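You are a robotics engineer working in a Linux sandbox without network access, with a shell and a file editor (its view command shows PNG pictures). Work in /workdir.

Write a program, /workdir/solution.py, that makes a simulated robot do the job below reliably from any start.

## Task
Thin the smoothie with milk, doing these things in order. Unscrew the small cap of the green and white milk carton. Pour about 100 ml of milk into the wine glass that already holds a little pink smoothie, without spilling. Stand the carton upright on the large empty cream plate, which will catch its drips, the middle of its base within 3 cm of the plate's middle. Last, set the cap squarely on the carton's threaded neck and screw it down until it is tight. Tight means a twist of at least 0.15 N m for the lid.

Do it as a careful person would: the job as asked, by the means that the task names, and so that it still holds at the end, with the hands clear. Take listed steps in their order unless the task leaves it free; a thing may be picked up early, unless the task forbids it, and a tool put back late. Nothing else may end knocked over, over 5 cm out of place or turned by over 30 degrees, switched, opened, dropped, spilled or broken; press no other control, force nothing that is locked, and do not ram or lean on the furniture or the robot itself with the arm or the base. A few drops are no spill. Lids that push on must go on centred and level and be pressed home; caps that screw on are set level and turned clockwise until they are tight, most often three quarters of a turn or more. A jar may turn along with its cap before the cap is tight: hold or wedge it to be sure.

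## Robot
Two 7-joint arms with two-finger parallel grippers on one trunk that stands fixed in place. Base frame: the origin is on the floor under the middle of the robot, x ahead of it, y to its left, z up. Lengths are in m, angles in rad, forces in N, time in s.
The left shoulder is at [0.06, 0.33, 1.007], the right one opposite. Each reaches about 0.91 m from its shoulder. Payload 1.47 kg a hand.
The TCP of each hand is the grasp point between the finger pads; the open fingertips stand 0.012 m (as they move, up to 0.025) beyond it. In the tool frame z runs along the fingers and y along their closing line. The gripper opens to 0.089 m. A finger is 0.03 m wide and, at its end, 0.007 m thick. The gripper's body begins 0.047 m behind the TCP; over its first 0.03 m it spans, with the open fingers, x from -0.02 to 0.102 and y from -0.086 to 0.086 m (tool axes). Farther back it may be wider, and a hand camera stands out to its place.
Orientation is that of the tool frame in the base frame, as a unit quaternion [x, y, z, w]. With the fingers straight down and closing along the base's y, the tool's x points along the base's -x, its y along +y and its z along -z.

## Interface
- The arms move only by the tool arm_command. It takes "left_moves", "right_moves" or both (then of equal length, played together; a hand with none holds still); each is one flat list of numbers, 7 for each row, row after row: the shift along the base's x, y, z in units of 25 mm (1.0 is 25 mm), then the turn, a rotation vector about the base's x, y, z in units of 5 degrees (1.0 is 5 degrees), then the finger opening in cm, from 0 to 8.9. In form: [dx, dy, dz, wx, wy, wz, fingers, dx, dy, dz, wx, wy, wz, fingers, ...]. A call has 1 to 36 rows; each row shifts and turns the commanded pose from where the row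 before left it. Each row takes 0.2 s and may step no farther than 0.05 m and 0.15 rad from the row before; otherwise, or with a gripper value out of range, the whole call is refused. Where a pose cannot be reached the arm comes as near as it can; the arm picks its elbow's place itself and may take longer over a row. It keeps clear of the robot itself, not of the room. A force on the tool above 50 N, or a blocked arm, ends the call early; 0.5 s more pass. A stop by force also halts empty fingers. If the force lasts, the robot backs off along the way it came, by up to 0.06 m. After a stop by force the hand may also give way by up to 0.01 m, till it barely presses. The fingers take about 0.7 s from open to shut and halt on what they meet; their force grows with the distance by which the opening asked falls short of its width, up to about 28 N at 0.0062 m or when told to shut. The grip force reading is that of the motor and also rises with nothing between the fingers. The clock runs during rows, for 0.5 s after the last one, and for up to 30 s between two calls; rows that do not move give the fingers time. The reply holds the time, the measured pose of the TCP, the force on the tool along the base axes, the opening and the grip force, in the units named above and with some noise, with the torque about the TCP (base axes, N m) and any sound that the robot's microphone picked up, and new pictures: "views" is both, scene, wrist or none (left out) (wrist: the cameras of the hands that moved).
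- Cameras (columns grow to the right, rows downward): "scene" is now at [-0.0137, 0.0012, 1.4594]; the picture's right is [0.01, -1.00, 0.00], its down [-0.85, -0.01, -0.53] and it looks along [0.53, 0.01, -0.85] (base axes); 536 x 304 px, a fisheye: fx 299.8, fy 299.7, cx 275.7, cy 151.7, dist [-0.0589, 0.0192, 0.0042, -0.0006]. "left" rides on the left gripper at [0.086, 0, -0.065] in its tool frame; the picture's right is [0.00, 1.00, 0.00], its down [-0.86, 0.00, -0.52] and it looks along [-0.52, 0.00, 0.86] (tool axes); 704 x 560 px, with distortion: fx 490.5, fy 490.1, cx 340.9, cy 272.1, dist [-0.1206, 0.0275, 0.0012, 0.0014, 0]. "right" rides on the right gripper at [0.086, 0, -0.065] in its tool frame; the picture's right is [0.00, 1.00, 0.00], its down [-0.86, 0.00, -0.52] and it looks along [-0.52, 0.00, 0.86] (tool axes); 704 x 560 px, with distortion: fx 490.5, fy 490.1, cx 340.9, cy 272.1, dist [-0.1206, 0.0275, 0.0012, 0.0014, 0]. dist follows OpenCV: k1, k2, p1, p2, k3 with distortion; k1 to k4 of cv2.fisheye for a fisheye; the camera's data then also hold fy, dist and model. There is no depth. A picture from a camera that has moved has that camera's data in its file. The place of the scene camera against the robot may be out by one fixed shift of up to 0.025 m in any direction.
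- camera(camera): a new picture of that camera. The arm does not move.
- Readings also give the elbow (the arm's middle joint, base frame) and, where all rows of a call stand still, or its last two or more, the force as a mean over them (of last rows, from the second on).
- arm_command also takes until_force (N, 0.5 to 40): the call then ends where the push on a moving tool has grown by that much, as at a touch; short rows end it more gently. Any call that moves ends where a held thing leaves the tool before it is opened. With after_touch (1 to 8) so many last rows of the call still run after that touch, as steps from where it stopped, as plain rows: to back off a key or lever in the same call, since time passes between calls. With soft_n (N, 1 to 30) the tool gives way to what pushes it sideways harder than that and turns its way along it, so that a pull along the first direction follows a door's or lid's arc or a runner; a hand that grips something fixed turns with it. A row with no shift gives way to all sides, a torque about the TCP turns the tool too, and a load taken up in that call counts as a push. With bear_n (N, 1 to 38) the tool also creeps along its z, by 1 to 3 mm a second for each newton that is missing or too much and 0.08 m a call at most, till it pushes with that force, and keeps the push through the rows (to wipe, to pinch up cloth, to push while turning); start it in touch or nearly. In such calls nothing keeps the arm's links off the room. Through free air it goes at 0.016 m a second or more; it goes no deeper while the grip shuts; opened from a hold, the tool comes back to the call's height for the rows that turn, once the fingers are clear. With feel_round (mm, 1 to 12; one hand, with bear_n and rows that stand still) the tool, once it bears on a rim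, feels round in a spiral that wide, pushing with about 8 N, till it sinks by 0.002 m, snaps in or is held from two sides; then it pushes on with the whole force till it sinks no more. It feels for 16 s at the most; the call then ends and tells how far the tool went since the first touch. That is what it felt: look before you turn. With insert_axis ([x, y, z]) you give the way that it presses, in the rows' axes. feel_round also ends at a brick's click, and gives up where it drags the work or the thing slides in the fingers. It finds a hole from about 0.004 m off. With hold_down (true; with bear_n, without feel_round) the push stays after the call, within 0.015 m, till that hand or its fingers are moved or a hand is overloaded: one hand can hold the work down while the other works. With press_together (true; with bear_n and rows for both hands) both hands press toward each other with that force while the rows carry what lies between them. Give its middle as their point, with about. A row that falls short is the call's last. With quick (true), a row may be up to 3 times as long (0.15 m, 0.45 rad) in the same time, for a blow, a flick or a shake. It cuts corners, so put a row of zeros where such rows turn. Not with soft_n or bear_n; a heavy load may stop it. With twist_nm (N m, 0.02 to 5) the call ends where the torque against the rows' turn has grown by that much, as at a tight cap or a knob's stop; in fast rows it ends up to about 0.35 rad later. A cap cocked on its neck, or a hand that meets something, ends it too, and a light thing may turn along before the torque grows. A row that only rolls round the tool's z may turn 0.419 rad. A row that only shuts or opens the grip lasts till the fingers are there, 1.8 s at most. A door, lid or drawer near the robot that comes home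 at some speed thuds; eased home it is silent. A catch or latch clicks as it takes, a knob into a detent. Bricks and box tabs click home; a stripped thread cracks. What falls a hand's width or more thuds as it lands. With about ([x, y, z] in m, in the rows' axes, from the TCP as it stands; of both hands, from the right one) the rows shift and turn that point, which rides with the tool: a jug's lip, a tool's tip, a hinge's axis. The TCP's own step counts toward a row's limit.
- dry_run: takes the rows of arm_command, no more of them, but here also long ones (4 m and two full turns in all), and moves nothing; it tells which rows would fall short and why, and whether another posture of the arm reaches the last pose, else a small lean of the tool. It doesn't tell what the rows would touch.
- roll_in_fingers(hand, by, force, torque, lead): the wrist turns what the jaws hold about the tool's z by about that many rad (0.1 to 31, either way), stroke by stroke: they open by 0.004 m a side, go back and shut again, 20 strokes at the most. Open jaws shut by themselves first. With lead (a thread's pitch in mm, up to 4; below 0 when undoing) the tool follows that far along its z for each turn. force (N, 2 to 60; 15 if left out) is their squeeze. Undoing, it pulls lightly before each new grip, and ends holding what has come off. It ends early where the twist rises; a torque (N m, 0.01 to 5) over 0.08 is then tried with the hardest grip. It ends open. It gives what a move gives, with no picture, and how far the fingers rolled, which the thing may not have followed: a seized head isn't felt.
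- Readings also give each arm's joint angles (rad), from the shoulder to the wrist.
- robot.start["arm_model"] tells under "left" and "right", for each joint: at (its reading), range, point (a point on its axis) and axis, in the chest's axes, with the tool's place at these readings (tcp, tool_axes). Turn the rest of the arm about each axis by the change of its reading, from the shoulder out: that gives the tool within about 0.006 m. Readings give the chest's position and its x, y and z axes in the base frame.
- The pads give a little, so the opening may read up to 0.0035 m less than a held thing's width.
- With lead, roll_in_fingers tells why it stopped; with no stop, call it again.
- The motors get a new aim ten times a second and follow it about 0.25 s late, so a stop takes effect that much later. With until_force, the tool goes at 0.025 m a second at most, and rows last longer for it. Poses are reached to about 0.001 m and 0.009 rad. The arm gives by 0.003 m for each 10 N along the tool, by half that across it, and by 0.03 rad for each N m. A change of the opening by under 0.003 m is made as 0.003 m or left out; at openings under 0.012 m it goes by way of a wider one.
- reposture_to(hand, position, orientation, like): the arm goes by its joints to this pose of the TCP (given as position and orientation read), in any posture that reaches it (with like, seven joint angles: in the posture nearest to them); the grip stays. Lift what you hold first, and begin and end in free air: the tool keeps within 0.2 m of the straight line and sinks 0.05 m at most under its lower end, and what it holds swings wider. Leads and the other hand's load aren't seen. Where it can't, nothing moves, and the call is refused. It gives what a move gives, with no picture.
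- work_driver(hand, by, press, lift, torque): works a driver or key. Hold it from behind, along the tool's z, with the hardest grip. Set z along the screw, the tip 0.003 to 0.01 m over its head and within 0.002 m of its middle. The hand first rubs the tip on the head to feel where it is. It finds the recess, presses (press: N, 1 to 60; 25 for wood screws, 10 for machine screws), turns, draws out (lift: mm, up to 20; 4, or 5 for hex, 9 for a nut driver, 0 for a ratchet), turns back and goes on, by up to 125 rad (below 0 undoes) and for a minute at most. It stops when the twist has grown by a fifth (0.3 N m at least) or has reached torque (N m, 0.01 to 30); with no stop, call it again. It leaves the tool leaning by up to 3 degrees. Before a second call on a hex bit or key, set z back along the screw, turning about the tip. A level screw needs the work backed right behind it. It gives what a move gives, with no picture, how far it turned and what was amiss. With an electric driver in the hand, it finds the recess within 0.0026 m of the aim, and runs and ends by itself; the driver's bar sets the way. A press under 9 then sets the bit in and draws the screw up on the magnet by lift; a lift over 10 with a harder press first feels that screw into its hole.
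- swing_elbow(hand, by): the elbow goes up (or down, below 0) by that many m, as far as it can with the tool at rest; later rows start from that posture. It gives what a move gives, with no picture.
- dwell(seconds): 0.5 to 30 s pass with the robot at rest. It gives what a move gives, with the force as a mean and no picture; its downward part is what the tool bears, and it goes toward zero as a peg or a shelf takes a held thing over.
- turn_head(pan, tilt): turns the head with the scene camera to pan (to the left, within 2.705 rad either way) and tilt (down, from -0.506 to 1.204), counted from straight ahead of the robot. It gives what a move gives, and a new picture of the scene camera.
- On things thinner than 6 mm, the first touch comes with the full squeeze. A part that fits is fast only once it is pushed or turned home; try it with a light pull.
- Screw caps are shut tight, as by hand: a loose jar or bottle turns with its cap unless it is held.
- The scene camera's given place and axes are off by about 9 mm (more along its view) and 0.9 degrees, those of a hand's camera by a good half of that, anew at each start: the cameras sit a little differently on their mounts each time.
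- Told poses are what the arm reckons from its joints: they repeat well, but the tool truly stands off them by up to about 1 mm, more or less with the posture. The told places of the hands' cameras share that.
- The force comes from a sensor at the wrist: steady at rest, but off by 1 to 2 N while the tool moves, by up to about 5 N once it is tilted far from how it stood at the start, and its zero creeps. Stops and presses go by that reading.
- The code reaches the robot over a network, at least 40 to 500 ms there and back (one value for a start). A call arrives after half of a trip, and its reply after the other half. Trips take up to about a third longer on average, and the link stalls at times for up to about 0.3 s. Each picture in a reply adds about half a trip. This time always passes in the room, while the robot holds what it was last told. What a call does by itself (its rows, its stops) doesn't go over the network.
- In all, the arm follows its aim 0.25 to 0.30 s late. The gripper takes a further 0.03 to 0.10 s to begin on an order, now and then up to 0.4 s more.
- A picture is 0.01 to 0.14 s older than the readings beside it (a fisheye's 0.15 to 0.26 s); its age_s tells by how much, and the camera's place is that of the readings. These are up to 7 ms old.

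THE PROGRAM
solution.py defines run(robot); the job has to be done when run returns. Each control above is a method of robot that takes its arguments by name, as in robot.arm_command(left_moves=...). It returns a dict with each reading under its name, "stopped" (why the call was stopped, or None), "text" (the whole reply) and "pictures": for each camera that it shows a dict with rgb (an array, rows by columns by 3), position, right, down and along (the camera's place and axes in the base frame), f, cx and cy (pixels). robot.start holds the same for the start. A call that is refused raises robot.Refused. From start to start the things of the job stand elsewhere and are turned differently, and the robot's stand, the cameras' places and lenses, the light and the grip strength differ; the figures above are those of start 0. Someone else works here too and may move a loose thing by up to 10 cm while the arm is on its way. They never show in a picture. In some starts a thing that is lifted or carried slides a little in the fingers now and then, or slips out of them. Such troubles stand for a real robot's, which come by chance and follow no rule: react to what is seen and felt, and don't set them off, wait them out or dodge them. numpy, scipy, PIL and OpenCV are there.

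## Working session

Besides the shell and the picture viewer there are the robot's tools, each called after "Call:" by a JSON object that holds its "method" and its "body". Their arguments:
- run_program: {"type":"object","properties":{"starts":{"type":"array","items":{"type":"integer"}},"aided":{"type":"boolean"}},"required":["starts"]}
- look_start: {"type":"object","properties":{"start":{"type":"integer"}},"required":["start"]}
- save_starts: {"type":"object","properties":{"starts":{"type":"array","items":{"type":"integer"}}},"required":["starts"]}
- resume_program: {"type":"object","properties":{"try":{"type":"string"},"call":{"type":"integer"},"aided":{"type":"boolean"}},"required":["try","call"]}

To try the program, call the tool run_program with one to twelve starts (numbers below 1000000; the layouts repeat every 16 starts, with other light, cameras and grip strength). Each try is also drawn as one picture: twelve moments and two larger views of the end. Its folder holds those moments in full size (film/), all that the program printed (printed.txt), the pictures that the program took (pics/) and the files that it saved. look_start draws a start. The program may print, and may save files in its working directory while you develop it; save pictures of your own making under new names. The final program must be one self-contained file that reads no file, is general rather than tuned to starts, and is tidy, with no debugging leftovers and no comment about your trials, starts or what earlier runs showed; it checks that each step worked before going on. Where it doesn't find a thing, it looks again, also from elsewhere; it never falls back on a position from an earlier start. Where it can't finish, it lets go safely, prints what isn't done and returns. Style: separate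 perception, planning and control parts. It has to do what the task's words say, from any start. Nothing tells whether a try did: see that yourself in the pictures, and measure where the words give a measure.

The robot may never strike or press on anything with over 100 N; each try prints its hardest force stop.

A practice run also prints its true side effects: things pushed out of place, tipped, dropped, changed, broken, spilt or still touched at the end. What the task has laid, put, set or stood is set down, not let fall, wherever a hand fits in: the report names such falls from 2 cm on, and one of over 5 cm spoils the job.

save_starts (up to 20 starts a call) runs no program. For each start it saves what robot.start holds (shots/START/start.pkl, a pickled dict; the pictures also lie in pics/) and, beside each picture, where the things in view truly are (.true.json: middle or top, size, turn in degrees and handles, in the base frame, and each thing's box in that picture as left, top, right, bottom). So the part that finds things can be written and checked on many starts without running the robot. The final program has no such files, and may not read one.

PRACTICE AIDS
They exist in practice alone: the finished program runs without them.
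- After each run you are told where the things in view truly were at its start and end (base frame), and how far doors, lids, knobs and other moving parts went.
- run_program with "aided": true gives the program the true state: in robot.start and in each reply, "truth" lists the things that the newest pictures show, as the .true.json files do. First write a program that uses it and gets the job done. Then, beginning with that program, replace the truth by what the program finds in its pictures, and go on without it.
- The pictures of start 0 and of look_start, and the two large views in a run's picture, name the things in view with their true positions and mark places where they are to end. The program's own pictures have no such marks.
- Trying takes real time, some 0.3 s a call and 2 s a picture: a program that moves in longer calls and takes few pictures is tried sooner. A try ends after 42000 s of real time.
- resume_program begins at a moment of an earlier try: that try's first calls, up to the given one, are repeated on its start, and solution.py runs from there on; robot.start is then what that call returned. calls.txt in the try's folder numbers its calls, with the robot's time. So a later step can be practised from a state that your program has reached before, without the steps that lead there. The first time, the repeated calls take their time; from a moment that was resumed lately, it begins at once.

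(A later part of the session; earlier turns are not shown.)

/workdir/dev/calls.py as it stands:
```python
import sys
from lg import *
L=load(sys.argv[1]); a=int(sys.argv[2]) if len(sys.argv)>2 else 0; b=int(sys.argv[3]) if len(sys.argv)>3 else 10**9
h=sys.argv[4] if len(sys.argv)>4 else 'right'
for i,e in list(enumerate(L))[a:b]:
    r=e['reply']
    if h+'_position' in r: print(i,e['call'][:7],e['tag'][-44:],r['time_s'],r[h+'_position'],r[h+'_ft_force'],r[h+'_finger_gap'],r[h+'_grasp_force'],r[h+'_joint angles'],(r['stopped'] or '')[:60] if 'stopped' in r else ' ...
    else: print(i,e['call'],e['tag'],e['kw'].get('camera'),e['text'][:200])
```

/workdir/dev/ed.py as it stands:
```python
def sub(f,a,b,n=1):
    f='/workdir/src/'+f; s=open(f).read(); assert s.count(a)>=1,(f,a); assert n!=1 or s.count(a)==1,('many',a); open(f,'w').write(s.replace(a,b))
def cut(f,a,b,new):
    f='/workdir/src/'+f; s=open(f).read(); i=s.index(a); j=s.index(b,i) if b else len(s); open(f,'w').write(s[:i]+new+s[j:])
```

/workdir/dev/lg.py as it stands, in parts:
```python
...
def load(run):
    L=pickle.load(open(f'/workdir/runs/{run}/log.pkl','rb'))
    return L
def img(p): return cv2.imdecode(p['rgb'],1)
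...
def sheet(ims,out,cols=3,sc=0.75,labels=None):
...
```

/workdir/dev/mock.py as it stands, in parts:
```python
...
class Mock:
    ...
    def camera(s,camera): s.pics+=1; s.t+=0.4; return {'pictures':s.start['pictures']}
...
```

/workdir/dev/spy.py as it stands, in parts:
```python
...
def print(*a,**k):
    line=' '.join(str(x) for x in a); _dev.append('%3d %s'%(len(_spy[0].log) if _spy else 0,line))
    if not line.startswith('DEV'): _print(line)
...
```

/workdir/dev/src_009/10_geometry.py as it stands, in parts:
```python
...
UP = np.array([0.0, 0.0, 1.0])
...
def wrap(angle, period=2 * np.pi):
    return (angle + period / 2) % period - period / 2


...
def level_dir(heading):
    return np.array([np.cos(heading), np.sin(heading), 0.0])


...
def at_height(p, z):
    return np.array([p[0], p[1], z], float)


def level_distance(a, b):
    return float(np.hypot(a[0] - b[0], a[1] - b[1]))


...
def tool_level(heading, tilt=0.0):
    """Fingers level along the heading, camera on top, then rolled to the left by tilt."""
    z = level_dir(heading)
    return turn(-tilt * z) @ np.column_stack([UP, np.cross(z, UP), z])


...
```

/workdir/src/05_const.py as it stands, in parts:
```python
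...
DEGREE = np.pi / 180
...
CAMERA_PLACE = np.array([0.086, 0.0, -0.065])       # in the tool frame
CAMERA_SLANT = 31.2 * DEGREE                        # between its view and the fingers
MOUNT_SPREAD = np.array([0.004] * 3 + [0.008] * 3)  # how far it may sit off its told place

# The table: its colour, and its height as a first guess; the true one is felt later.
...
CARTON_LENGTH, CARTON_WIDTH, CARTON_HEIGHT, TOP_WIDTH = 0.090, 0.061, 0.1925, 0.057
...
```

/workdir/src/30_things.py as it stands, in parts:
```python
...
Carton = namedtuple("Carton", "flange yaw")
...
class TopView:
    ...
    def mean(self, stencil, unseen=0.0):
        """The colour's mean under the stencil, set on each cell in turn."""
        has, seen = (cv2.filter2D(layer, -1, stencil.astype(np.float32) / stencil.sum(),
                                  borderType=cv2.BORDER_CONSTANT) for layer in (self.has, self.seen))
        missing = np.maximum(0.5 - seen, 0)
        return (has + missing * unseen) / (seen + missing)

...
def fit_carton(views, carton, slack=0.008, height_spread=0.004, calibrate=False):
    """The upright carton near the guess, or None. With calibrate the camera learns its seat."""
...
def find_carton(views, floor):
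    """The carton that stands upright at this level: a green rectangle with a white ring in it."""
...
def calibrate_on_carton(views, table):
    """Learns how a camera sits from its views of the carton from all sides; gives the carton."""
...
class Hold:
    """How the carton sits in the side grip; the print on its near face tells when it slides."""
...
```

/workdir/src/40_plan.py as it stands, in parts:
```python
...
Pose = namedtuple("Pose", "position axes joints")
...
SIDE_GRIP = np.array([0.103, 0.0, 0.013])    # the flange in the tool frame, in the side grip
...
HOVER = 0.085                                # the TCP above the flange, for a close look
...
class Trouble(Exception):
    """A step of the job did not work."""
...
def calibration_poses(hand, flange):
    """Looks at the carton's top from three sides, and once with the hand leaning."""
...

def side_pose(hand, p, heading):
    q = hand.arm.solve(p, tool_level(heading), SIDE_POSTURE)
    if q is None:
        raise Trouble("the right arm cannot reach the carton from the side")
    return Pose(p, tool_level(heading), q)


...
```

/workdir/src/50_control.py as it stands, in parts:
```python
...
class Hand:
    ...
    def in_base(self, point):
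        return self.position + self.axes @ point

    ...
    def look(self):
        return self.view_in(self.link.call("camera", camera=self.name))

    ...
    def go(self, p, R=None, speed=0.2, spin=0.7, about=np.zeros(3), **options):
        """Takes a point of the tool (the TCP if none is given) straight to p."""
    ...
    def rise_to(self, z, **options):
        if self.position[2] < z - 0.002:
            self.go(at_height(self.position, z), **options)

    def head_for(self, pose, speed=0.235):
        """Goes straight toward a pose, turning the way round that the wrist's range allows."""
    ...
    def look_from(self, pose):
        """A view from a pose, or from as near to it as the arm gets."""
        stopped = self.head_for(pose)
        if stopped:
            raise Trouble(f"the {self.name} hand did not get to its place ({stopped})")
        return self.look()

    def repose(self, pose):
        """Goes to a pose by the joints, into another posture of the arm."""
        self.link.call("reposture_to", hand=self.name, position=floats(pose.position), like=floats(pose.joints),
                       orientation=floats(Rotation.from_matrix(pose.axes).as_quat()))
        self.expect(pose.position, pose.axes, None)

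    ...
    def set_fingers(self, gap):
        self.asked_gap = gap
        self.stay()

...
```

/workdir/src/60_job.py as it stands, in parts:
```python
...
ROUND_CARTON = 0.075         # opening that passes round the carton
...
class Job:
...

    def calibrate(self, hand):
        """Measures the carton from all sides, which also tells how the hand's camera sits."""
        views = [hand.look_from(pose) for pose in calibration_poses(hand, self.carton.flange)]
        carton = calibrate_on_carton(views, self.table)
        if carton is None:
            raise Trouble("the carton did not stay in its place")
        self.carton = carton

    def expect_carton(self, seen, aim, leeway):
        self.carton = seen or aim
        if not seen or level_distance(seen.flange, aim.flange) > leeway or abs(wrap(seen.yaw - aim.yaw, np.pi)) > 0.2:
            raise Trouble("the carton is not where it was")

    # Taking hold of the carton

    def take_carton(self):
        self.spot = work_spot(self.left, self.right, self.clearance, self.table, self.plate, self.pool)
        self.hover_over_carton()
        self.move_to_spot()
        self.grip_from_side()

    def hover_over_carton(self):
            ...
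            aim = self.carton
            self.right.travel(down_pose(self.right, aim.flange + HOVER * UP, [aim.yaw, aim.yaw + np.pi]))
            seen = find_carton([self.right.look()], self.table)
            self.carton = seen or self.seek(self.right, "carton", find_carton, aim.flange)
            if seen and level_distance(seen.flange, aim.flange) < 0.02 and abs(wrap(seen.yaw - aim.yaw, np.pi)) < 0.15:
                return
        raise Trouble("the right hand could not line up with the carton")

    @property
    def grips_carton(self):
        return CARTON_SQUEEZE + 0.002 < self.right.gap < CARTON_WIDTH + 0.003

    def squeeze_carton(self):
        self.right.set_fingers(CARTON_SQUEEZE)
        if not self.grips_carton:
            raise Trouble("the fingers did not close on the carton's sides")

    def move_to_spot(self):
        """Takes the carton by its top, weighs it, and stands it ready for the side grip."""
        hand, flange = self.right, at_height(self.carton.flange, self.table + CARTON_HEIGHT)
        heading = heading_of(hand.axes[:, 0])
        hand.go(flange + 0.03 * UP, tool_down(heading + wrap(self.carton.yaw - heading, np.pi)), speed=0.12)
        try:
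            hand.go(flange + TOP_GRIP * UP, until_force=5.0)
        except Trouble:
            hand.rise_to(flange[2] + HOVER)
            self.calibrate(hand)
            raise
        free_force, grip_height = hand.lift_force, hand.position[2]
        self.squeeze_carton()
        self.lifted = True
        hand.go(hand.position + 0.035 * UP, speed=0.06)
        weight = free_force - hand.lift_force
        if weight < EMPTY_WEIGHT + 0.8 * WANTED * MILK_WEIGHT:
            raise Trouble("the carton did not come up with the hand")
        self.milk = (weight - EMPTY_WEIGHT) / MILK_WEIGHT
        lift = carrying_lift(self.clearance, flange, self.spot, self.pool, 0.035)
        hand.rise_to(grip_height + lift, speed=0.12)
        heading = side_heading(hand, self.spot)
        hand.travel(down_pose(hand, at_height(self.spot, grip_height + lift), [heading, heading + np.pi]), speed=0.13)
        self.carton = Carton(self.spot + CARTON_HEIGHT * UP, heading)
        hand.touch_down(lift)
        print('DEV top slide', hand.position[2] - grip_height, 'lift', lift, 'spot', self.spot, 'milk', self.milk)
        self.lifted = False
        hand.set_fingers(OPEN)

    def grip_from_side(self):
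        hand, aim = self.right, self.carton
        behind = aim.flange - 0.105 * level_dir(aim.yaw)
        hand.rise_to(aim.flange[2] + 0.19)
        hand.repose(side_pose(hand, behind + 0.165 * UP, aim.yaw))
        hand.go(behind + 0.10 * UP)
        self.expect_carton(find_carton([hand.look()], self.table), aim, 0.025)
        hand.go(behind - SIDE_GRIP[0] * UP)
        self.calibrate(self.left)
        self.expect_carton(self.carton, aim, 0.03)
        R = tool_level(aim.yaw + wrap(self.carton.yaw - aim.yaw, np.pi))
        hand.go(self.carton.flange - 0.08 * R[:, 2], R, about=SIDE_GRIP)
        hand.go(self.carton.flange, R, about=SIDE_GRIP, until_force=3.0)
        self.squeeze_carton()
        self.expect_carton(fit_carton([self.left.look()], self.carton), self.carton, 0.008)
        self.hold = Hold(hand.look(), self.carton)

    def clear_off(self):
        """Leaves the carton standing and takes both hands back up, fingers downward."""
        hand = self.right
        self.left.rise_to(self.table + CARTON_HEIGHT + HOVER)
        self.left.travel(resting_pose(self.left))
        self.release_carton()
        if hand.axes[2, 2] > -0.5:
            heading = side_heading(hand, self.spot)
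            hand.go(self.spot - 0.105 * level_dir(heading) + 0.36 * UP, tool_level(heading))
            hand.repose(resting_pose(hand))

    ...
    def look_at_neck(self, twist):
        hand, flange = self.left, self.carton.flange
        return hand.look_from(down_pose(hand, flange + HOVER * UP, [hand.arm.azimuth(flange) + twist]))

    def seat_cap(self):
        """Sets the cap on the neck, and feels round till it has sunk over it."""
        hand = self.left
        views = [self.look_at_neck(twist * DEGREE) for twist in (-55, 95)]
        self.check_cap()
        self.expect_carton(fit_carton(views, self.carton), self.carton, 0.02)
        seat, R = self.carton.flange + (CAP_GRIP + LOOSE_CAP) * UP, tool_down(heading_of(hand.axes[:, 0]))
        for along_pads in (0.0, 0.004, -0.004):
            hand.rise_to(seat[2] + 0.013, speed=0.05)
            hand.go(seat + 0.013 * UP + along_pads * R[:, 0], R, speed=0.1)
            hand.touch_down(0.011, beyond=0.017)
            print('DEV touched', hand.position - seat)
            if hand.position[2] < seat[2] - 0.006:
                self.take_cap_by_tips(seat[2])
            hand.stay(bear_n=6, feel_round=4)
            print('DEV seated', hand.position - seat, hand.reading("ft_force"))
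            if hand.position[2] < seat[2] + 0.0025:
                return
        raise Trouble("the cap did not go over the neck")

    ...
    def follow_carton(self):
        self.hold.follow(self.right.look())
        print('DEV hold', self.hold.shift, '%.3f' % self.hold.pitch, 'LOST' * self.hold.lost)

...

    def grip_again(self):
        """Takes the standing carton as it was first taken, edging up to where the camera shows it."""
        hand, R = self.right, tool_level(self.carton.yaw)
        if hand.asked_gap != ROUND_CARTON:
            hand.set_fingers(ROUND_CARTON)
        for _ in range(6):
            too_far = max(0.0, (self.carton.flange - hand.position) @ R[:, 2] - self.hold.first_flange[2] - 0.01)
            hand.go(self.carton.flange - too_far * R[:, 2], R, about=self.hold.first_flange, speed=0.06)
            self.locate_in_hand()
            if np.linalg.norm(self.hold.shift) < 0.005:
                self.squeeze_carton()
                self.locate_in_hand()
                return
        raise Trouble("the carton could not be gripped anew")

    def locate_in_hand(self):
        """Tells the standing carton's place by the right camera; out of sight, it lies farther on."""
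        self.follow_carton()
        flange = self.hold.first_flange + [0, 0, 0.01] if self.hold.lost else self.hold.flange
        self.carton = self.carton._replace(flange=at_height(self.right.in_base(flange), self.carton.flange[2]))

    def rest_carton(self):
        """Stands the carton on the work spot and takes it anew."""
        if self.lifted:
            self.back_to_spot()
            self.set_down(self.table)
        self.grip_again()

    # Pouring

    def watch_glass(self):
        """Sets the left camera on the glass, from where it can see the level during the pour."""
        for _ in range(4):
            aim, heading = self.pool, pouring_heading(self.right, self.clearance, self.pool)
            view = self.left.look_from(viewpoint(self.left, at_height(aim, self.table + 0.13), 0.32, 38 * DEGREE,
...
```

```bash
cd /workdir/dev; for s in 32 33 34 36 37 39 42 43 44 45 47; do echo -n "$s: "; grep -E "DEV (poured|weight)" ../runs/016_start$s/dev.txt | awk '{ if ($3=="weight") printf "%s %s(%s) ", $4, $5, $7; else printf "g%.0f ", $4}'; echo; done; echo; head -40 ../runs/016_start57/dev.txt | cut -c1-150; python3 calls.py 016_start57 36 80 | cut -c1-135
```

```text
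32: before 4.062(0.056) g102 g101 after 2.912(0.091) 
33: before 3.725(0.110) g99 g99 after 2.788(0.061) 
34: before 2.112(1.370) g99 g99 after 2.350(0.908) 
36: before 3.212(0.137) g98 g96 after 2.112(0.083) 
37: before 3.562(0.340) g99 g98 after 2.600(0.389) 
39: before 3.288(0.067) g103 g102 after 2.337(0.080) 
42: before 3.600(0.038) g97 g97 after 2.575(0.049) 
43: before 3.550(0.102) g100 g99 after 2.688(0.074) 
44: before 3.362(0.453) g101 g101 after 2.200(0.673) 
45: before 3.388(0.067) g103 g103 after 2.525(0.025) 
47: before 2.875(0.489) g95 g93 after 2.188(0.344) 

  8 Trying again: the right hand did not get to its place (stopped in row 5 (right hand): the held thing left the tool; the commanded pose is now the 
 21 DEV top slide 0.006000000000000005 lift 0.035 spot [ 0.47 -0.11  0.76] milk 341.58415841584156
 44 DEV touch 0.9535825544497863 [ 0.4627 -0.1084  0.9526]
 52 DEV glass [0.6576 0.0909 0.8767] 0.8764971296780656 moved 0.007
 55 DEV hold [-0.0001  0.0003  0.0001] -0.003 
 57 DEV set down [ 0.4628 -0.1077  0.7601]
 61 DEV hold [ 0.0008 -0.0006  0.0029] 0.023 
 63 DEV hold [-0.0009  0.0005  0.0024] -0.006 
 66 DEV hold [-0.0006  0.0005  0.0031] 0.003 
 67 DEV set down [ 0.4667 -0.1088  0.7602]
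 71 DEV hold [-0.0061  0.     -0.0239] -0.260 
 73 DEV hold [-0.06  0.    0.  ] 0.000 LOST
 75 DEV hold [-0.06  0.    0.  ] 0.000 LOST
 77 DEV hold [-0.06  0.    0.  ] 0.000 LOST
 79 DEV hold [-0.06  0.    0.  ] 0.000 LOST
 81 DEV hold [-0.06  0.    0.  ] 0.000 LOST
 81 Trying again: the carton could not be gripped anew.
 83 DEV hold [-0.06  0.    0.  ] 0.000 LOST
 85 DEV hold [-0.06  0.    0.  ] 0.000 LOST
 87 DEV hold [-0.06  0.    0.  ] 0.000 LOST
 89 DEV hold [-0.06  0.    0.  ] 0.000 LOST
 91 DEV hold [-0.06  0.    0.  ] 0.000 LOST
 93 DEV hold [-0.06  0.    0.  ] 0.000 LOST
 93 Trying again: the carton could not be gripped anew.
 95 DEV hold [-0.06  0.    0.  ] 0.000 LOST
 97 DEV hold [-0.06  0.    0.  ] 0.000 LOST
 99 DEV hold [-0.06  0.    0.  ] 0.000 LOST
101 DEV hold [-0.06  0.    0.  ] 0.000 LOST
103 DEV hold [-0.06  0.    0.  ] 0.000 LOST
105 DEV hold [-0.06  0.    0.  ] 0.000 LOST
105 Trying again: the carton could not be gripped anew.
107 DEV hold [-0.06  0.    0.  ] 0.000 LOST
109 DEV hold [-0.06  0.    0.  ] 0.000 LOST
111 DEV hold [-0.06  0.    0.  ] 0.000 LOST
113 DEV hold [-0.06  0.    0.  ] 0.000 LOST
115 DEV hold [-0.06  0.    0.  ] 0.000 LOST
117 DEV hold [-0.06  0.    0.  ] 0.000 LOST
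117 Trying again: the carton could not be gripped anew.
119 DEV hold [-0.06  0.    0.  ] 0.000 LOST
121 DEV hold [-0.06  0.    0.  ] 0.000 LOST
36 arm_com take_carton/grip_from_side 69.7 [0.4506, -0.1064, 0.8498] [-1.6, -1.8, 1.5] 0.0888 0.1 [-0.084, 0.805, 1.021, 2.649, -2.337,
37 arm_com take_carton/grip_from_side/squeeze_carton 71.4 [0.4505, -0.1062, 0.8501] [-1.5, -1.8, 1.5] 0.0588 13.3 [-0.084, 0.803, 1.023
38 camera take_carton/grip_from_side left 
39 camera take_carton/grip_from_side right 
40 arm_com open_carton/feel_top 73.2 [0.4504, -0.1062, 0.85] [-1.9, -2.7, 2.4] 0.0588 13.6 [-0.082, 0.805, 1.021, 2.649, -2.335, 2.082,
41 arm_com open_carton/feel_top 74.4 [0.4504, -0.1062, 0.85] [-1.3, -2.4, 1.4] 0.0588 13.8 [-0.082, 0.805, 1.021, 2.649, -2.337, 2.082,
42 arm_com open_carton/feel_top 78.3 [0.4504, -0.1063, 0.85] [-1.6, -2.4, 1.3] 0.0591 14.5 [-0.082, 0.805, 1.021, 2.649, -2.337, 2.082,
43 arm_com open_carton/feel_top 79.8 [0.4505, -0.1062, 0.8501] [-1.4, -2.3, 1.3] 0.0591 14.4 [-0.084, 0.805, 1.021, 2.649, -2.335, 2.08
44 arm_com open_carton/unscrew/reach_round_cap 80.6 [0.4504, -0.1062, 0.8501] [-1.7, -2.2, 1.3] 0.0591 14.5 [-0.084, 0.805, 1.021, 2.64
45 arm_com open_carton/unscrew/reach_round_cap 81.9 [0.4504, -0.1062, 0.8501] [-2.1, -2.7, 2.0] 0.0588 13.1 [-0.082, 0.805, 1.021, 2.64
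46 arm_com open_carton/unscrew 83.4 [0.4509, -0.1062, 0.8502] [-0.2, -2.3, 1.9] 0.0588 13.5 [-0.086, 0.803, 1.023, 2.649, -2.335, 2.077
47 roll_in open_carton/unscrew 114.3 [0.4504, -0.1062, 0.8501] [-1.7, -1.9, 1.3] 0.0588 13.3 [-0.082, 0.805, 1.021, 2.649, -2.335, 2.08
48 arm_com open_carton/unscrew 116.1 [0.4504, -0.1062, 0.8501] [-1.7, -2.0, 1.3] 0.0588 14.1 [-0.082, 0.805, 1.021, 2.649, -2.335, 2.08
49 arm_com open_carton/unscrew/lift_left_hand 117.2 [0.4504, -0.1062, 0.8501] [-1.3, -2.0, 1.2] 0.0588 13.8 [-0.082, 0.805, 1.021, 2.64
50 arm_com pour/watch_glass 120.0 [0.4504, -0.1062, 0.8501] [-1.4, -2.2, 1.2] 0.0588 14.2 [-0.082, 0.805, 1.021, 2.649, -2.335, 2.082, 
51 camera pour/watch_glass left 
52 arm_com pour/_weigh 121.5 [0.4509, -0.1059, 0.862] [-1.1, -2.1, -2.0] 0.0588 13.9 [-0.119, 0.764, 1.068, 2.663, -2.313, 2.053, 2.693
53 dwell pour/_weigh/_f 124.1 [0.4509, -0.106, 0.8623] [-0.9, -2.3, -2.0] 0.0588 13.4 [-0.119, 0.763, 1.068, 2.663, -2.313, 2.053, 2.69
54 camera pour/_weigh/set_down/follow_carton right 
55 arm_com pour/_weigh/set_down 127.5 [0.4502, -0.1061, 0.8506] [-1.0, -2.1, -1.7] 0.0588 14.0 [-0.082, 0.798, 1.023, 2.649, -2.328, 2.
56 arm_com pour/_weigh/set_down 128.9 [0.4515, -0.1061, 0.8502] [-1.3, -2.2, -1.7] 0.0588 13.9 [-0.082, 0.796, 1.019, 2.648, -2.33, 2.0
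57 arm_com pour/_weigh/set_down 129.9 [0.4516, -0.106, 0.8504] [-1.3, -2.5, 1.2] 0.0748 0.0 [-0.082, 0.794, 1.021, 2.648, -2.33, 2.07, 
58 dwell pour/_weigh/_f 132.5 [0.4515, -0.106, 0.8502] [-1.3, -2.4, 1.2] 0.0748 0.1 [-0.082, 0.796, 1.021, 2.648, -2.33, 2.07, 2.71] 
59 arm_com pour/_weigh/grip_again 133.3 [0.4504, -0.1064, 0.8506] [-1.4, -2.3, 1.5] 0.0748 0.1 [-0.07, 0.799, 1.011, 2.648, -2.332, 2.0
60 camera pour/_weigh/grip_again/locate_in_hand/follow_carton right 
61 arm_com pour/_weigh/grip_again/squeeze_carton 134.7 [0.4504, -0.1061, 0.8508] [-1.7, -1.9, 1.3] 0.0588 13.7 [-0.068, 0.799, 1.011, 2
62 camera pour/_weigh/grip_again/locate_in_hand/follow_carton right 
63 arm_com pour/_weigh 136.3 [0.4508, -0.1061, 0.8625] [-1.1, -2.8, -2.0] 0.0588 13.5 [-0.105, 0.759, 1.056, 2.662, -2.309, 2.058, 2.69
64 dwell pour/_weigh/_f 138.9 [0.4508, -0.1061, 0.863] [-1.2, -2.8, -2.1] 0.0588 13.4 [-0.106, 0.757, 1.058, 2.662, -2.309, 2.056, 2.69
65 camera pour/_weigh/set_down/follow_carton right 
66 arm_com pour/_weigh/set_down 142.2 [0.4512, -0.1059, 0.8507] [-0.6, -2.1, 0.1] 0.0588 14.1 [-0.065, 0.794, 1.007, 2.646, -2.328, 2.0
67 arm_com pour/_weigh/set_down 143.2 [0.4512, -0.1058, 0.8508] [-1.5, -2.2, 1.5] 0.0745 0.0 [-0.065, 0.794, 1.007, 2.646, -2.328, 2.08
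68 dwell pour/_weigh/_f 145.8 [0.4512, -0.1059, 0.8507] [-1.3, -2.3, 1.4] 0.0745 0.1 [-0.065, 0.794, 1.005, 2.646, -2.328, 2.08, 2.714]
69 arm_com pour/_weigh/grip_again 146.8 [0.4543, -0.1072, 0.8506] [-1.1, -2.4, 1.7] 0.0745 0.0 [-0.079, 0.785, 1.007, 2.644, -2.334, 2.
70 camera pour/_weigh/grip_again/locate_in_hand/follow_carton right 
71 arm_com pour/_weigh/grip_again 148.0 [0.4564, -0.1073, 0.8514] [-1.4, -2.5, 1.4] 0.0745 0.0 [-0.075, 0.784, 1.0, 2.641, -2.34, 2.059
72 camera pour/_weigh/grip_again/locate_in_hand/follow_carton right 
73 arm_com pour/_weigh/grip_again 149.6 [0.4658, -0.1085, 0.851] [-2.7, -3.0, 2.6] 0.0745 0.1 [-0.091, 0.775, 0.988, 2.63, -2.361, 2.03
74 camera pour/_weigh/grip_again/locate_in_hand/follow_carton right 
75 arm_com pour/_weigh/grip_again 151.2 [0.4751, -0.11, 0.8517] [-3.2, -2.0, 2.8] 0.0745 0.0 [-0.108, 0.757, 0.983, 2.62, -2.379, 1.99,
76 camera pour/_weigh/grip_again/locate_in_hand/follow_carton right 
77 arm_com pour/_weigh/grip_again 152.8 [0.4851, -0.1121, 0.8506] [-2.5, -2.5, 2.1] 0.0745 0.0 [-0.11, 0.759, 0.96, 2.597, -2.396, 1.97
78 camera pour/_weigh/grip_again/locate_in_hand/follow_carton right 
79 arm_com pour/_weigh/grip_again 154.4 [0.4952, -0.1132, 0.8516] [-2.3, -2.5, 2.0] 0.0745 0.1 [-0.122, 0.747, 0.944, 2.587, -2.424, 1.
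```

View /workdir/runs/016_start57/film.png

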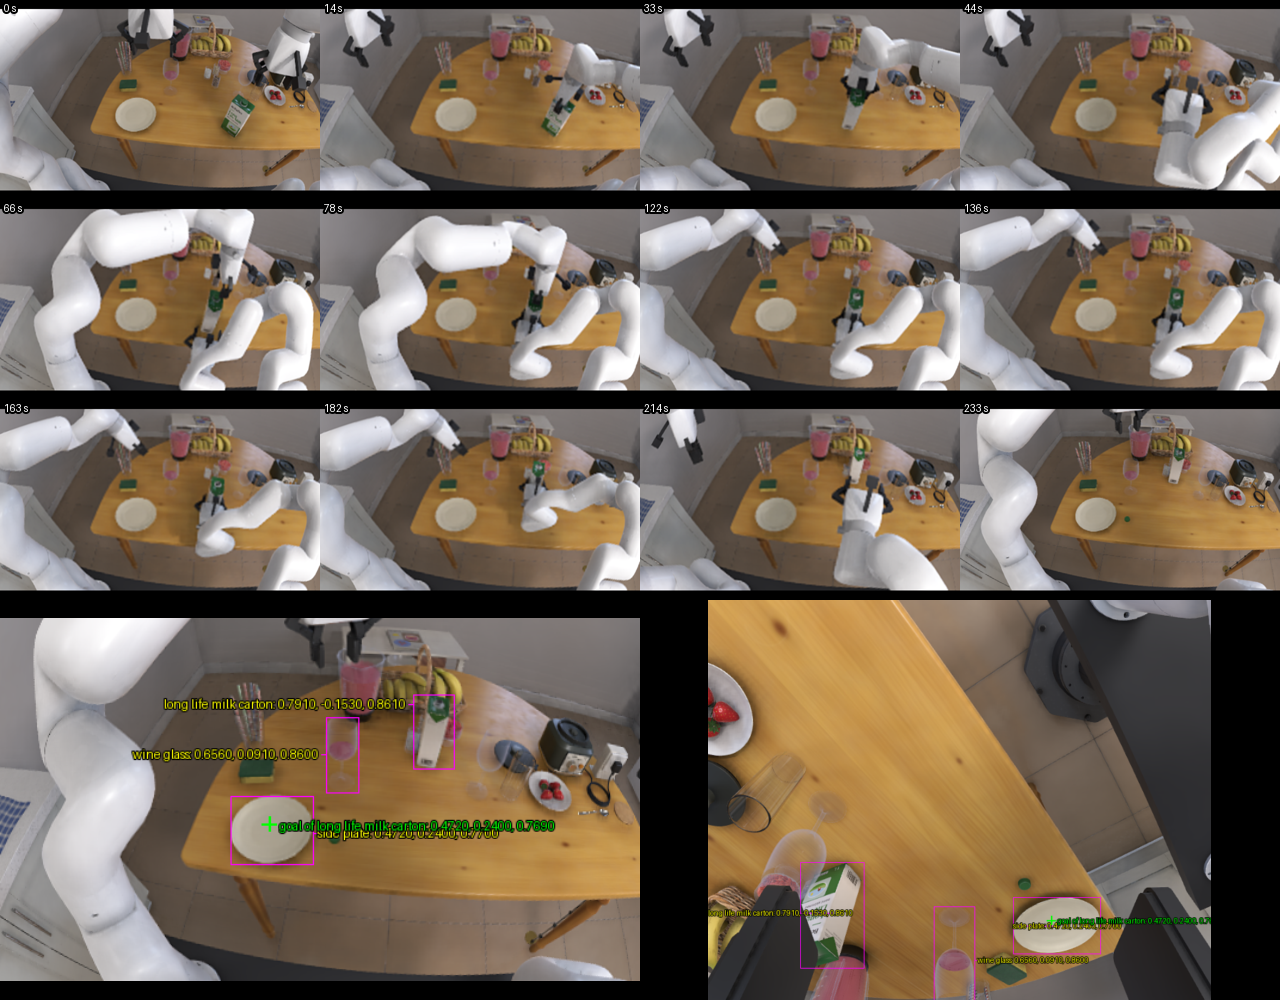

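```bash
cd /workdir/dev; python3 - <<'E'
from lg import *
L=load('016_start57'); idx=[39,54,60,62,65,70,72,74]
sheet([img(L[i]['reply']['pics']['right']) for i in idx],'/workdir/v/a.png',4,0.5,[str(i) for i in idx])
for s in (32,33,34,36,37,39,42,43,44,45,47):
    for l in open(f'/workdir/runs/016_start{s}/dev.txt'):
        if 'weight' in l and float(l.split()[6])>0.12: print(s,l.strip())
E
cat t10.py | head -30
```

```text
34 130 DEV weight before 2.112 +- 1.370 [ 4.4  4.3  4.1  4.3  4.  -3.7  4.1 -4.6]
34 263 DEV weight after 2.350 +- 0.908 [ 3.3  3.1  3.2  3.3 -4.   3.2  3.4  3.3]
36 124 DEV weight before 3.212 +- 0.137 [3.2 2.8 3.  3.6 3.4 3.7 2.6 3.4]
37 151 DEV weight before 3.562 +- 0.340 [4.  1.2 3.9 3.9 3.7 3.8 4.1 3.9]
37 290 DEV weight after 2.600 +- 0.389 [ 3.2  2.8  3.   2.8 -0.1  3.1  3.   3. ]
44 129 DEV weight before 3.362 +- 0.453 [0.2 3.9 3.8 3.7 3.9 3.7 3.8 3.9]
44 264 DEV weight after 2.200 +- 0.673 [-2.5  2.8  3.   3.1  2.9  2.6  2.8  2.9]
47 129 DEV weight before 2.875 +- 0.489 [ 3.2  3.1  3.4 -0.5  3.2  3.2  3.7  3.7]
47 266 DEV weight after 2.188 +- 0.344 [ 2.9  2.5  2.4  2.3  2.4 -0.1  2.1  3. ]
from pl import *
import time,sys
for run in sys.argv[1:]:
    V=[v for v in views(run) if v.cam=='right']
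    k=max(i for i,v in enumerate(V) if v.tag.endswith('grip_from_side'))
    v=V[k]; H=Hold(v,Carton(v.tool_position+v.tool_axes@np.array([0.103,0,0.013 if run>'010' else 0.008]),0))
    out=[]
    for w in V[k+1:k+22]:
        t=time.time(); x=H.slide_in(w); t=time.time()-t
        out.append('None' if x is None else '.' if abs(x[0])<0.001 and abs(x[3])<0.01 else '[%.0f %.0f p%.0f]'%(x[0]*1e3,x[2]*1e3,x[3]*57.3))
    print(run,len(H.face),'%.2fs'%t,' '.join(out))
```

View /workdir/v/a.png

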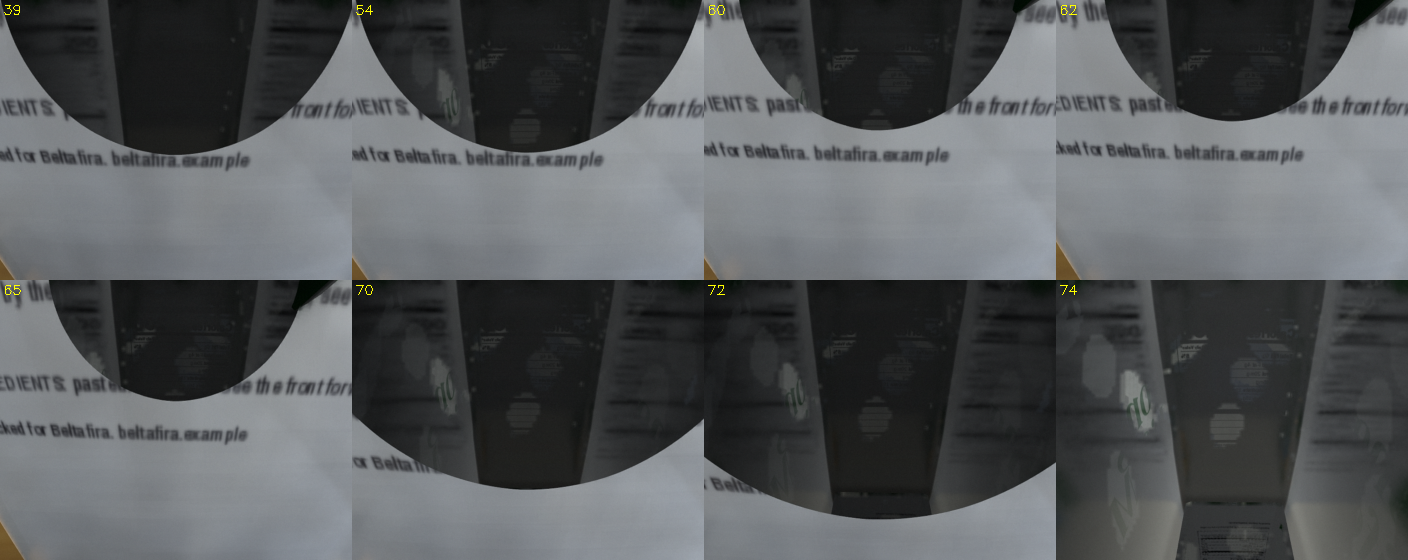

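```bash
cd /workdir/dev; cat > t15.py <<'E'
import glob,os
from lg import *
ims=[];lab=[];seen=set()
for d in sorted(glob.glob('/workdir/runs/01[1-6]_start*'))[::-1]:
    s=d.split('start')[-1]
    if s in seen: continue
    L=load(os.path.basename(d))
    N=[e for e in L if e['call']=='camera' and e['tag'].endswith('grip_from_side') and 'right' in e['reply']['pics']]
    if not N: continue
    seen.add(s); p=N[-1]['reply']['pics']['right']; ims.append(img(p)); lab.append(s+' f%.0f'%p['f'])
sheet(ims,'/workdir/v/a.png',8,0.25,lab)
E
python3 t15.py; python3 - <<'E'
import numpy as np,re
D=[]
for s in (32,33,34,36,37,39,42,43,44,45,47):
    W=[];g=0
    for l in open(f'/workdir/runs/016_start{s}/dev.txt'):
        if 'weight' in l:
            w=np.array(l.split('[')[1].strip(' ]\n').split(),float); W.append(w[abs(w-np.median(w))<0.75].mean())
        if 'DEV poured' in l and not g: g=float(l.split()[-1])
    D.append((g,(W[0]-W[1])/0.0101)); print(s,'%.0f %.0f'%D[-1],end=' | ')
D=np.array(D); print(); print(D.mean(0),D.std(0,ddof=1),D.std(0,ddof=1)/len(D)**.5)
E
```

```text
32 102 114 | 33 99 93 | 34 99 93 | 36 98 109 | 37 99 91 | 39 103 94 | 42 97 101 | 43 100 85 | 44 101 93 | 45 103 85 | 47 95 83 | 
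[99.74748577 94.78269255] [2.49962603 9.69406887] [0.75366561 2.92287174]
```

View /workdir/v/a.png

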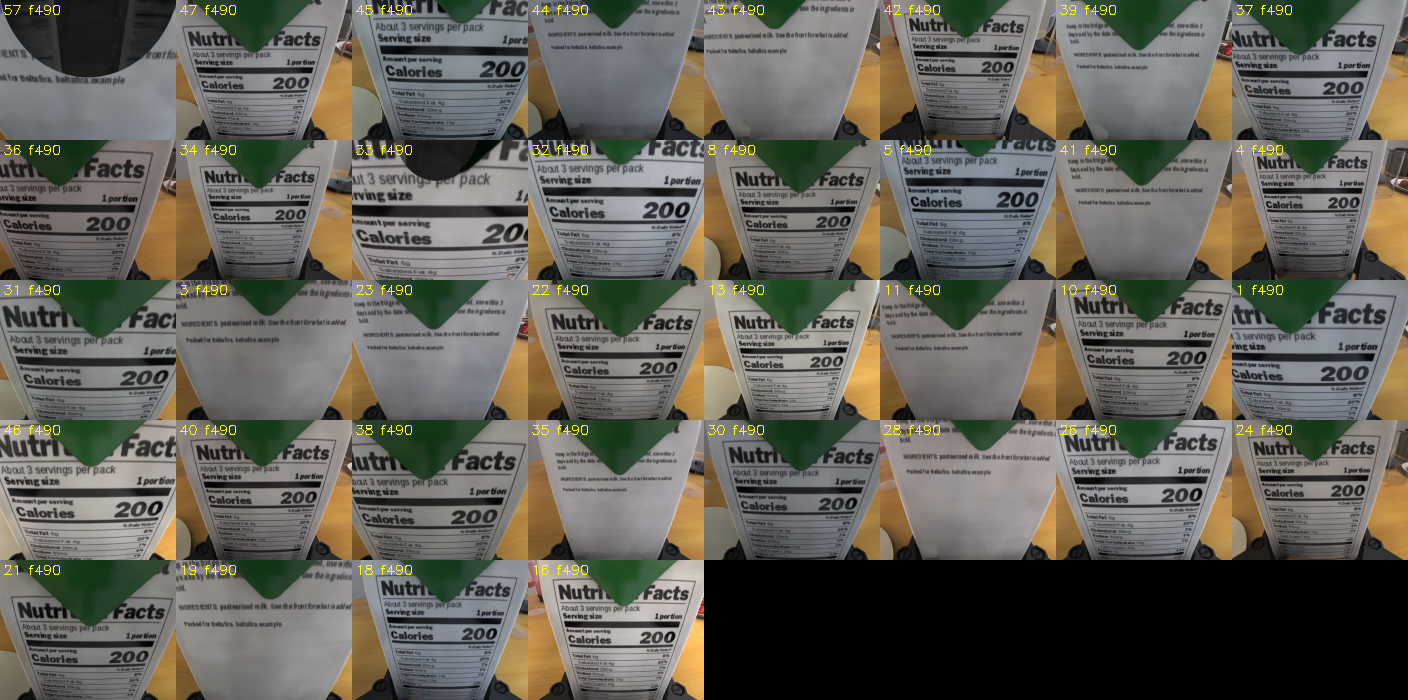

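```bash
cd /workdir/dev; cp -r ../src src_016; cat > /tmp/e.py <<'E'
import sys; sys.path.insert(0,'/workdir/dev')
from ed import *
f='60_job.py'
sub('05_const.py','''MOUNT_SPREAD = np.array([0.004] * 3 + [0.008] * 3)  # how far it may sit off its told place
''','''CAMERA_NEAR = 0.027                                 # it cannot see what is much nearer
MOUNT_SPREAD = np.array([0.004] * 3 + [0.008] * 3)  # how far it may sit off its told place
''')
sub('40_plan.py','''def side_pose(hand, p, heading):''','''def side_grip(camera):
    """The flange's place in the tool frame, far enough out for this camera to see the carton's print."""
    lens = CAMERA_PLACE[2] + camera.mount_error[1:3] @ [-np.sin(CAMERA_SLANT), np.cos(CAMERA_SLANT)]
    return at_height(SIDE_GRIP, max(SIDE_GRIP[2], lens + CAMERA_NEAR + CARTON_LENGTH / 2))


def side_pose(hand, p, heading):''')
cut(f,'    def calibrate(self, hand):','    # Taking hold','''    def calibrate(self, hand):
        """Measures the carton from all sides, which also tells how the hand's camera sits."""
        hand.rise_to(self.carton.flange[2] + HOVER)
        views = [hand.look_from(pose) for pose in calibration_poses(hand, self.carton.flange)]
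        self.expect_carton(calibrate_on_carton(views, self.table), 0.03)

    def expect_carton(self, seen, leeway):
        """Takes note of where the carton is seen, which has to be near where it was."""
        if seen is None:
            raise Trouble("the carton is not seen where it was")
        turned = wrap(seen.yaw - self.carton.yaw, np.pi)
        if level_distance(seen.flange, self.carton.flange) > leeway or abs(turned) > 0.2:
            raise Trouble("the carton is not where it was")
        self.carton = Carton(seen.flange, self.carton.yaw + turned)

''')
sub(f,'''            hand.rise_to(flange[2] + HOVER)
            self.calibrate(hand)
''','''            self.calibrate(hand)
''')
cut(f,'    def grip_from_side(self):','    def clear_off','''    def grip_from_side(self):
        hand = self.right
        self.calibrate(hand)
        flange, yaw = self.carton
        behind = flange - 0.105 * level_dir(yaw)
        hand.rise_to(flange[2] + 0.19)
        hand.repose(side_pose(hand, behind + 0.165 * UP, yaw))
        hand.go(behind + 0.10 * UP)
        self.expect_carton(find_carton([hand.look()], self.table), 0.02)
        hand.go(behind - SIDE_GRIP[0] * UP)
        self.calibrate(self.left)
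        hand.go(self.carton.flange - 0.08 * level_dir(self.carton.yaw), tool_level(self.carton.yaw), about=SIDE_GRIP)
        self.close_on_carton()

    def close_on_carton(self):
        """Takes the side grip, with the left camera looking down on the carton."""
        hand = self.right
        hand.go(self.carton.flange, tool_level(self.carton.yaw), about=side_grip(hand.camera), until_force=3.0)
        self.squeeze_carton()
        self.expect_carton(fit_carton([self.left.look()], self.carton), 0.008)
        self.hold = Hold(hand.look(), self.carton)
        print('DEV grip', self.hold.first_flange, hand.camera.mount_error)

''')
sub(f,'self.expect_carton(fit_carton(views, self.carton), self.carton, 0.02)','self.expect_carton(fit_carton(views, self.carton), 0.02)')
cut(f,'    def grip_again(self):','    def rest_carton','''    def grip_again(self):
        """Takes the standing carton as it was first taken, edging up to where the right camera shows it."""
        hand, R = self.right, tool_level(self.carton.yaw)
        if hand.asked_gap != ROUND_CARTON:
            hand.set_fingers(ROUND_CARTON)
        for _ in range(3):
            too_far = max(0.0, (self.carton.flange - hand.position) @ R[:, 2] - self.hold.first_flange[2] - 0.01)
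            hand.go(self.carton.flange - too_far * R[:, 2], R, about=self.hold.first_flange, speed=0.06)
            if not self.locate_in_hand():
                break
            if np.linalg.norm(self.hold.shift) < 0.005:
                self.squeeze_carton()
                self.locate_in_hand()
                return
        self.grip_under_left_camera()

    def locate_in_hand(self):
        """Takes note of the standing carton's place; tells whether the right camera shows it."""
        self.follow_carton()
        if self.hold.stands:
            flange = at_height(self.right.in_base(self.hold.flange), self.carton.flange[2])
            self.carton = self.carton._replace(flange=flange)
        return self.hold.stands

    def grip_under_left_camera(self):
        """The left hand comes over to find the standing carton, and goes back once it is gripped."""
        post = Pose(self.left.position, self.left.axes, self.left.joints)
        floor = self.carton.flange[2] - CARTON_HEIGHT
        print('DEV left camera helps')
        self.expect_carton(find_carton([self.look_at_neck(-40 * DEGREE)], floor), 0.04)
        self.close_on_carton()
        self.left.head_for(post)

''')
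sub('30_things.py','''    @property
    def sound(self):''','''    @property
    def stands(self):
        """Whether the carton is seen upright, and at the height at which it was gripped."""
        return not self.lost and abs(self.shift[0]) < 0.007 and abs(self.pitch) < 4 * DEGREE

    @property
    def sound(self):''')
E
python3 /tmp/e.py; cat mock.py | head -70; grep -n "self.calibrate\|expect_carton" ../src/60_job.py
```

```text
import glob as _g,sys,json,io,contextlib,time
for _f in sorted(_g.glob('/workdir/src/*.py')): exec(compile(open(_f).read(),_f,'exec'))
from layouts import layout,start
np.set_printoptions(precision=3,suppress=True,linewidth=200)
class Refused(Exception): pass
class Mock:
    Refused=Refused
    def __init__(s,n,shift=None):
        s.start=start(n); T=layout(n); s.r={k:v for k,v in s.start.items()}
        s.c=at_height(T['long life milk carton']['centre'],0.9525); s.yaw=np.radians(T['long life milk carton']['yaw']); s.plate=at_height(T['side plate']['centre'],0.78)
        s.pool=at_height([t for f in _g.glob(f'/workdir/shots/{n%16}/pics/*.true.json') for t in json.load(open(f))['things'] if t['name']=='wine glass' and t['yaw']!=-90.0][0]['centre'],0.876)
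        if shift is not None: s.c+=shift[0]; s.plate+=shift[1]; s.pool+=shift[2]
        s.A={h:Kinematics(s.start['arm_model'][h],np.array(s.start['chest position']),s.start['chest axes']) for h in('left','right')}
        s.held=None; s.t=0; s.milk=330; s.poured=0; s.minm={'left':9,'right':9}; s.calls=0; s.pics=0; s.cap=False; s.near=9; s.said=set()
    def pose(s,h): return np.array(s.r[h+'_position']),Rotation.from_quat(s.r[h+'_orientation']).as_matrix()
    def put(s,h,p,R,q):
        s.r[h+'_position']=list(p); s.r[h+'_orientation']=list(Rotation.from_matrix(R).as_quat()); s.r[h+'_joint angles']=list(q); s.minm[h]=min(s.minm[h],s.A[h].margin(q))
        if h=='right' and s.held is not None: s.c=p+R@s.held[0]; s.yaw=heading_of(R@s.held[1])
        S={}
        for k in s.A:
            tcp,tool,P,_=s.A[k].forward(np.array(s.r[k+'_joint angles'])); C=[P[2],P[3],P[4],tcp-0.247*tool[:,2],tcp]
            S[k]=np.vstack([np.linspace(a,b,6) for a,b in zip(C,C[1:])])
        D=np.linalg.norm(S['left'][:,None]-S['right'][None],axis=2); s.near=min(s.near,D.min())
        f=sys._getframe(); names=[]
        while f:
            if type(f.f_locals.get('self')).__name__=='Job': names.append(f.f_code.co_name)
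            f=f.f_back
        tag='/'.join(names[::-1])
        if D.min()<0.12 and ('n',tag) not in s.said: s.said.add(('n',tag)); print('NEAR',tag,h,'%.2f'%D.min(),np.unravel_index(D.argmin(),D.shape),s.pose('left')[0],s.pose('right')[0])
        if h=='right' and s.A[h].margin(q)<0.2 and ('m',tag) not in s.said: s.said.add(('m',tag)); print('MARGIN',tag,p,q)
    def reply(s,stopped=None,**k):
        s.calls+=1; s.r['time_s']=s.t; s.r['right_ft_force']=[0,0,-(0.35+0.0101*(s.milk-s.poured))*(s.held is not None and s.c[2]>0.9535 and not stopped)]
        return dict(s.r,stopped=stopped,**k)
    def arm_command(s,left_moves=None,right_moves=None,until_force=None,**k):
        h='left' if left_moves else 'right'; rows=np.array(left_moves or right_moves).reshape(-1,7); assert len(rows)<=36
        p,R=s.pose(h); st=None
        for r in rows:
            assert np.linalg.norm(r[:3])*0.025<=0.05 and np.linalg.norm(r[3:6])*5*DEGREE<=0.15,r
            p=p+r[:3]*0.025; R=turn(r[3:6]*5*DEGREE)@R; s.t+=0.2
            q=s.A[h].solve(p,R,np.array(s.r[h+'_joint angles']))
            if q is None: print('SHORT',h,p,np.array(s.r[h+'_joint angles'])); break
            s.put(h,p,R,q); g=r[6]/100
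            if h=='right':
                if g<0.06 and s.held is None: s.held=(R.T@(s.c-p),R.T@level_dir(s.yaw))
                if g>0.06: s.held=None
                s.r['right_finger_gap']=max(g,0.0587)
                if until_force and s.held is not None and s.c[2]<0.9525+0.0065*(level_distance(s.c,s.plate)<0.05): st='touch'; break
            else:
                s.r['left_finger_gap']=max(g,0.027)
                if until_force and p[2]<s.c[2]+(0.0335 if g<0.03 else 0.0222): st='touch'; break
        s.t+=0.5
        R=s.pose('right')[1]
        if s.held is not None and abs(R[2,2])<0.3 and R[2,0]<0.5: s.poured+=max(0,s.milk-s.poured-capacity(np.arccos(R[2,0])))*0.15
        return s.reply(st)
    def reposture_to(s,hand,position,orientation,like): s.put(hand,position,Rotation.from_quat(orientation).as_matrix(),np.array(like)); s.t+=2.5; return s.reply()
    def dry_run(s,**k): return {'text':'every row is in reach'}
    def camera(s,camera): s.pics+=1; s.t+=0.4; return {'pictures':s.start['pictures']}
    def roll_in_fingers(s,by,**k):
        s.t+=25; p,R=s.pose('left'); q=np.array(s.r['left_joint angles']); d=(2.9 if by<0 else -2.4)-q[6]; q[6]+=d; s.put('left',p,turn(d*UP)@R,q); return s.reply('come off' if by<0 else 'torque')
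Hand.look=lambda self:self.link.call('camera',camera=self.name) and None
find_carton=lambda *a:Carton(M.c.copy(),M.yaw)
fit_carton=calibrate_on_carton=lambda *a,**k:Carton(M.c.copy(),M.yaw)
find_plate=fit_plate=lambda *a,**k:M.plate.copy()
find_pool=fit_pool=lambda *a,**k:M.pool.copy()
read_level=lambda *a:0.876+np.interp(M.poured,[bowl_volume(0.116,h) for h in np.arange(0.116,0.19,0.002)],np.arange(0,0.074,0.002)[:len(np.arange(0.116,0.19,0.002))])
cap_lift=lambda *a:0.003
Hold.__init__=lambda self,v,c:self.__dict__.update(first_flange=M.held[0],shift=np.zeros(3),pitch=0.0,lost=False)
Hold.follow=lambda self,v:True
if __name__=='__main__':
  for n in map(int,sys.argv[1:]):
84:        self.expect_carton(calibrate_on_carton(views, self.table), 0.03)
86:    def expect_carton(self, seen, leeway):
130:            self.calibrate(hand)
152:        self.calibrate(hand)
158:        self.expect_carton(find_carton([hand.look()], self.table), 0.02)
160:        self.calibrate(self.left)
169:        self.expect_carton(fit_carton([self.left.look()], self.carton), 0.008)
262:        self.expect_carton(fit_carton(views, self.carton), 0.02)
424:        self.expect_carton(find_carton([self.look_at_neck(-40 * DEGREE)], floor), 0.04)
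```

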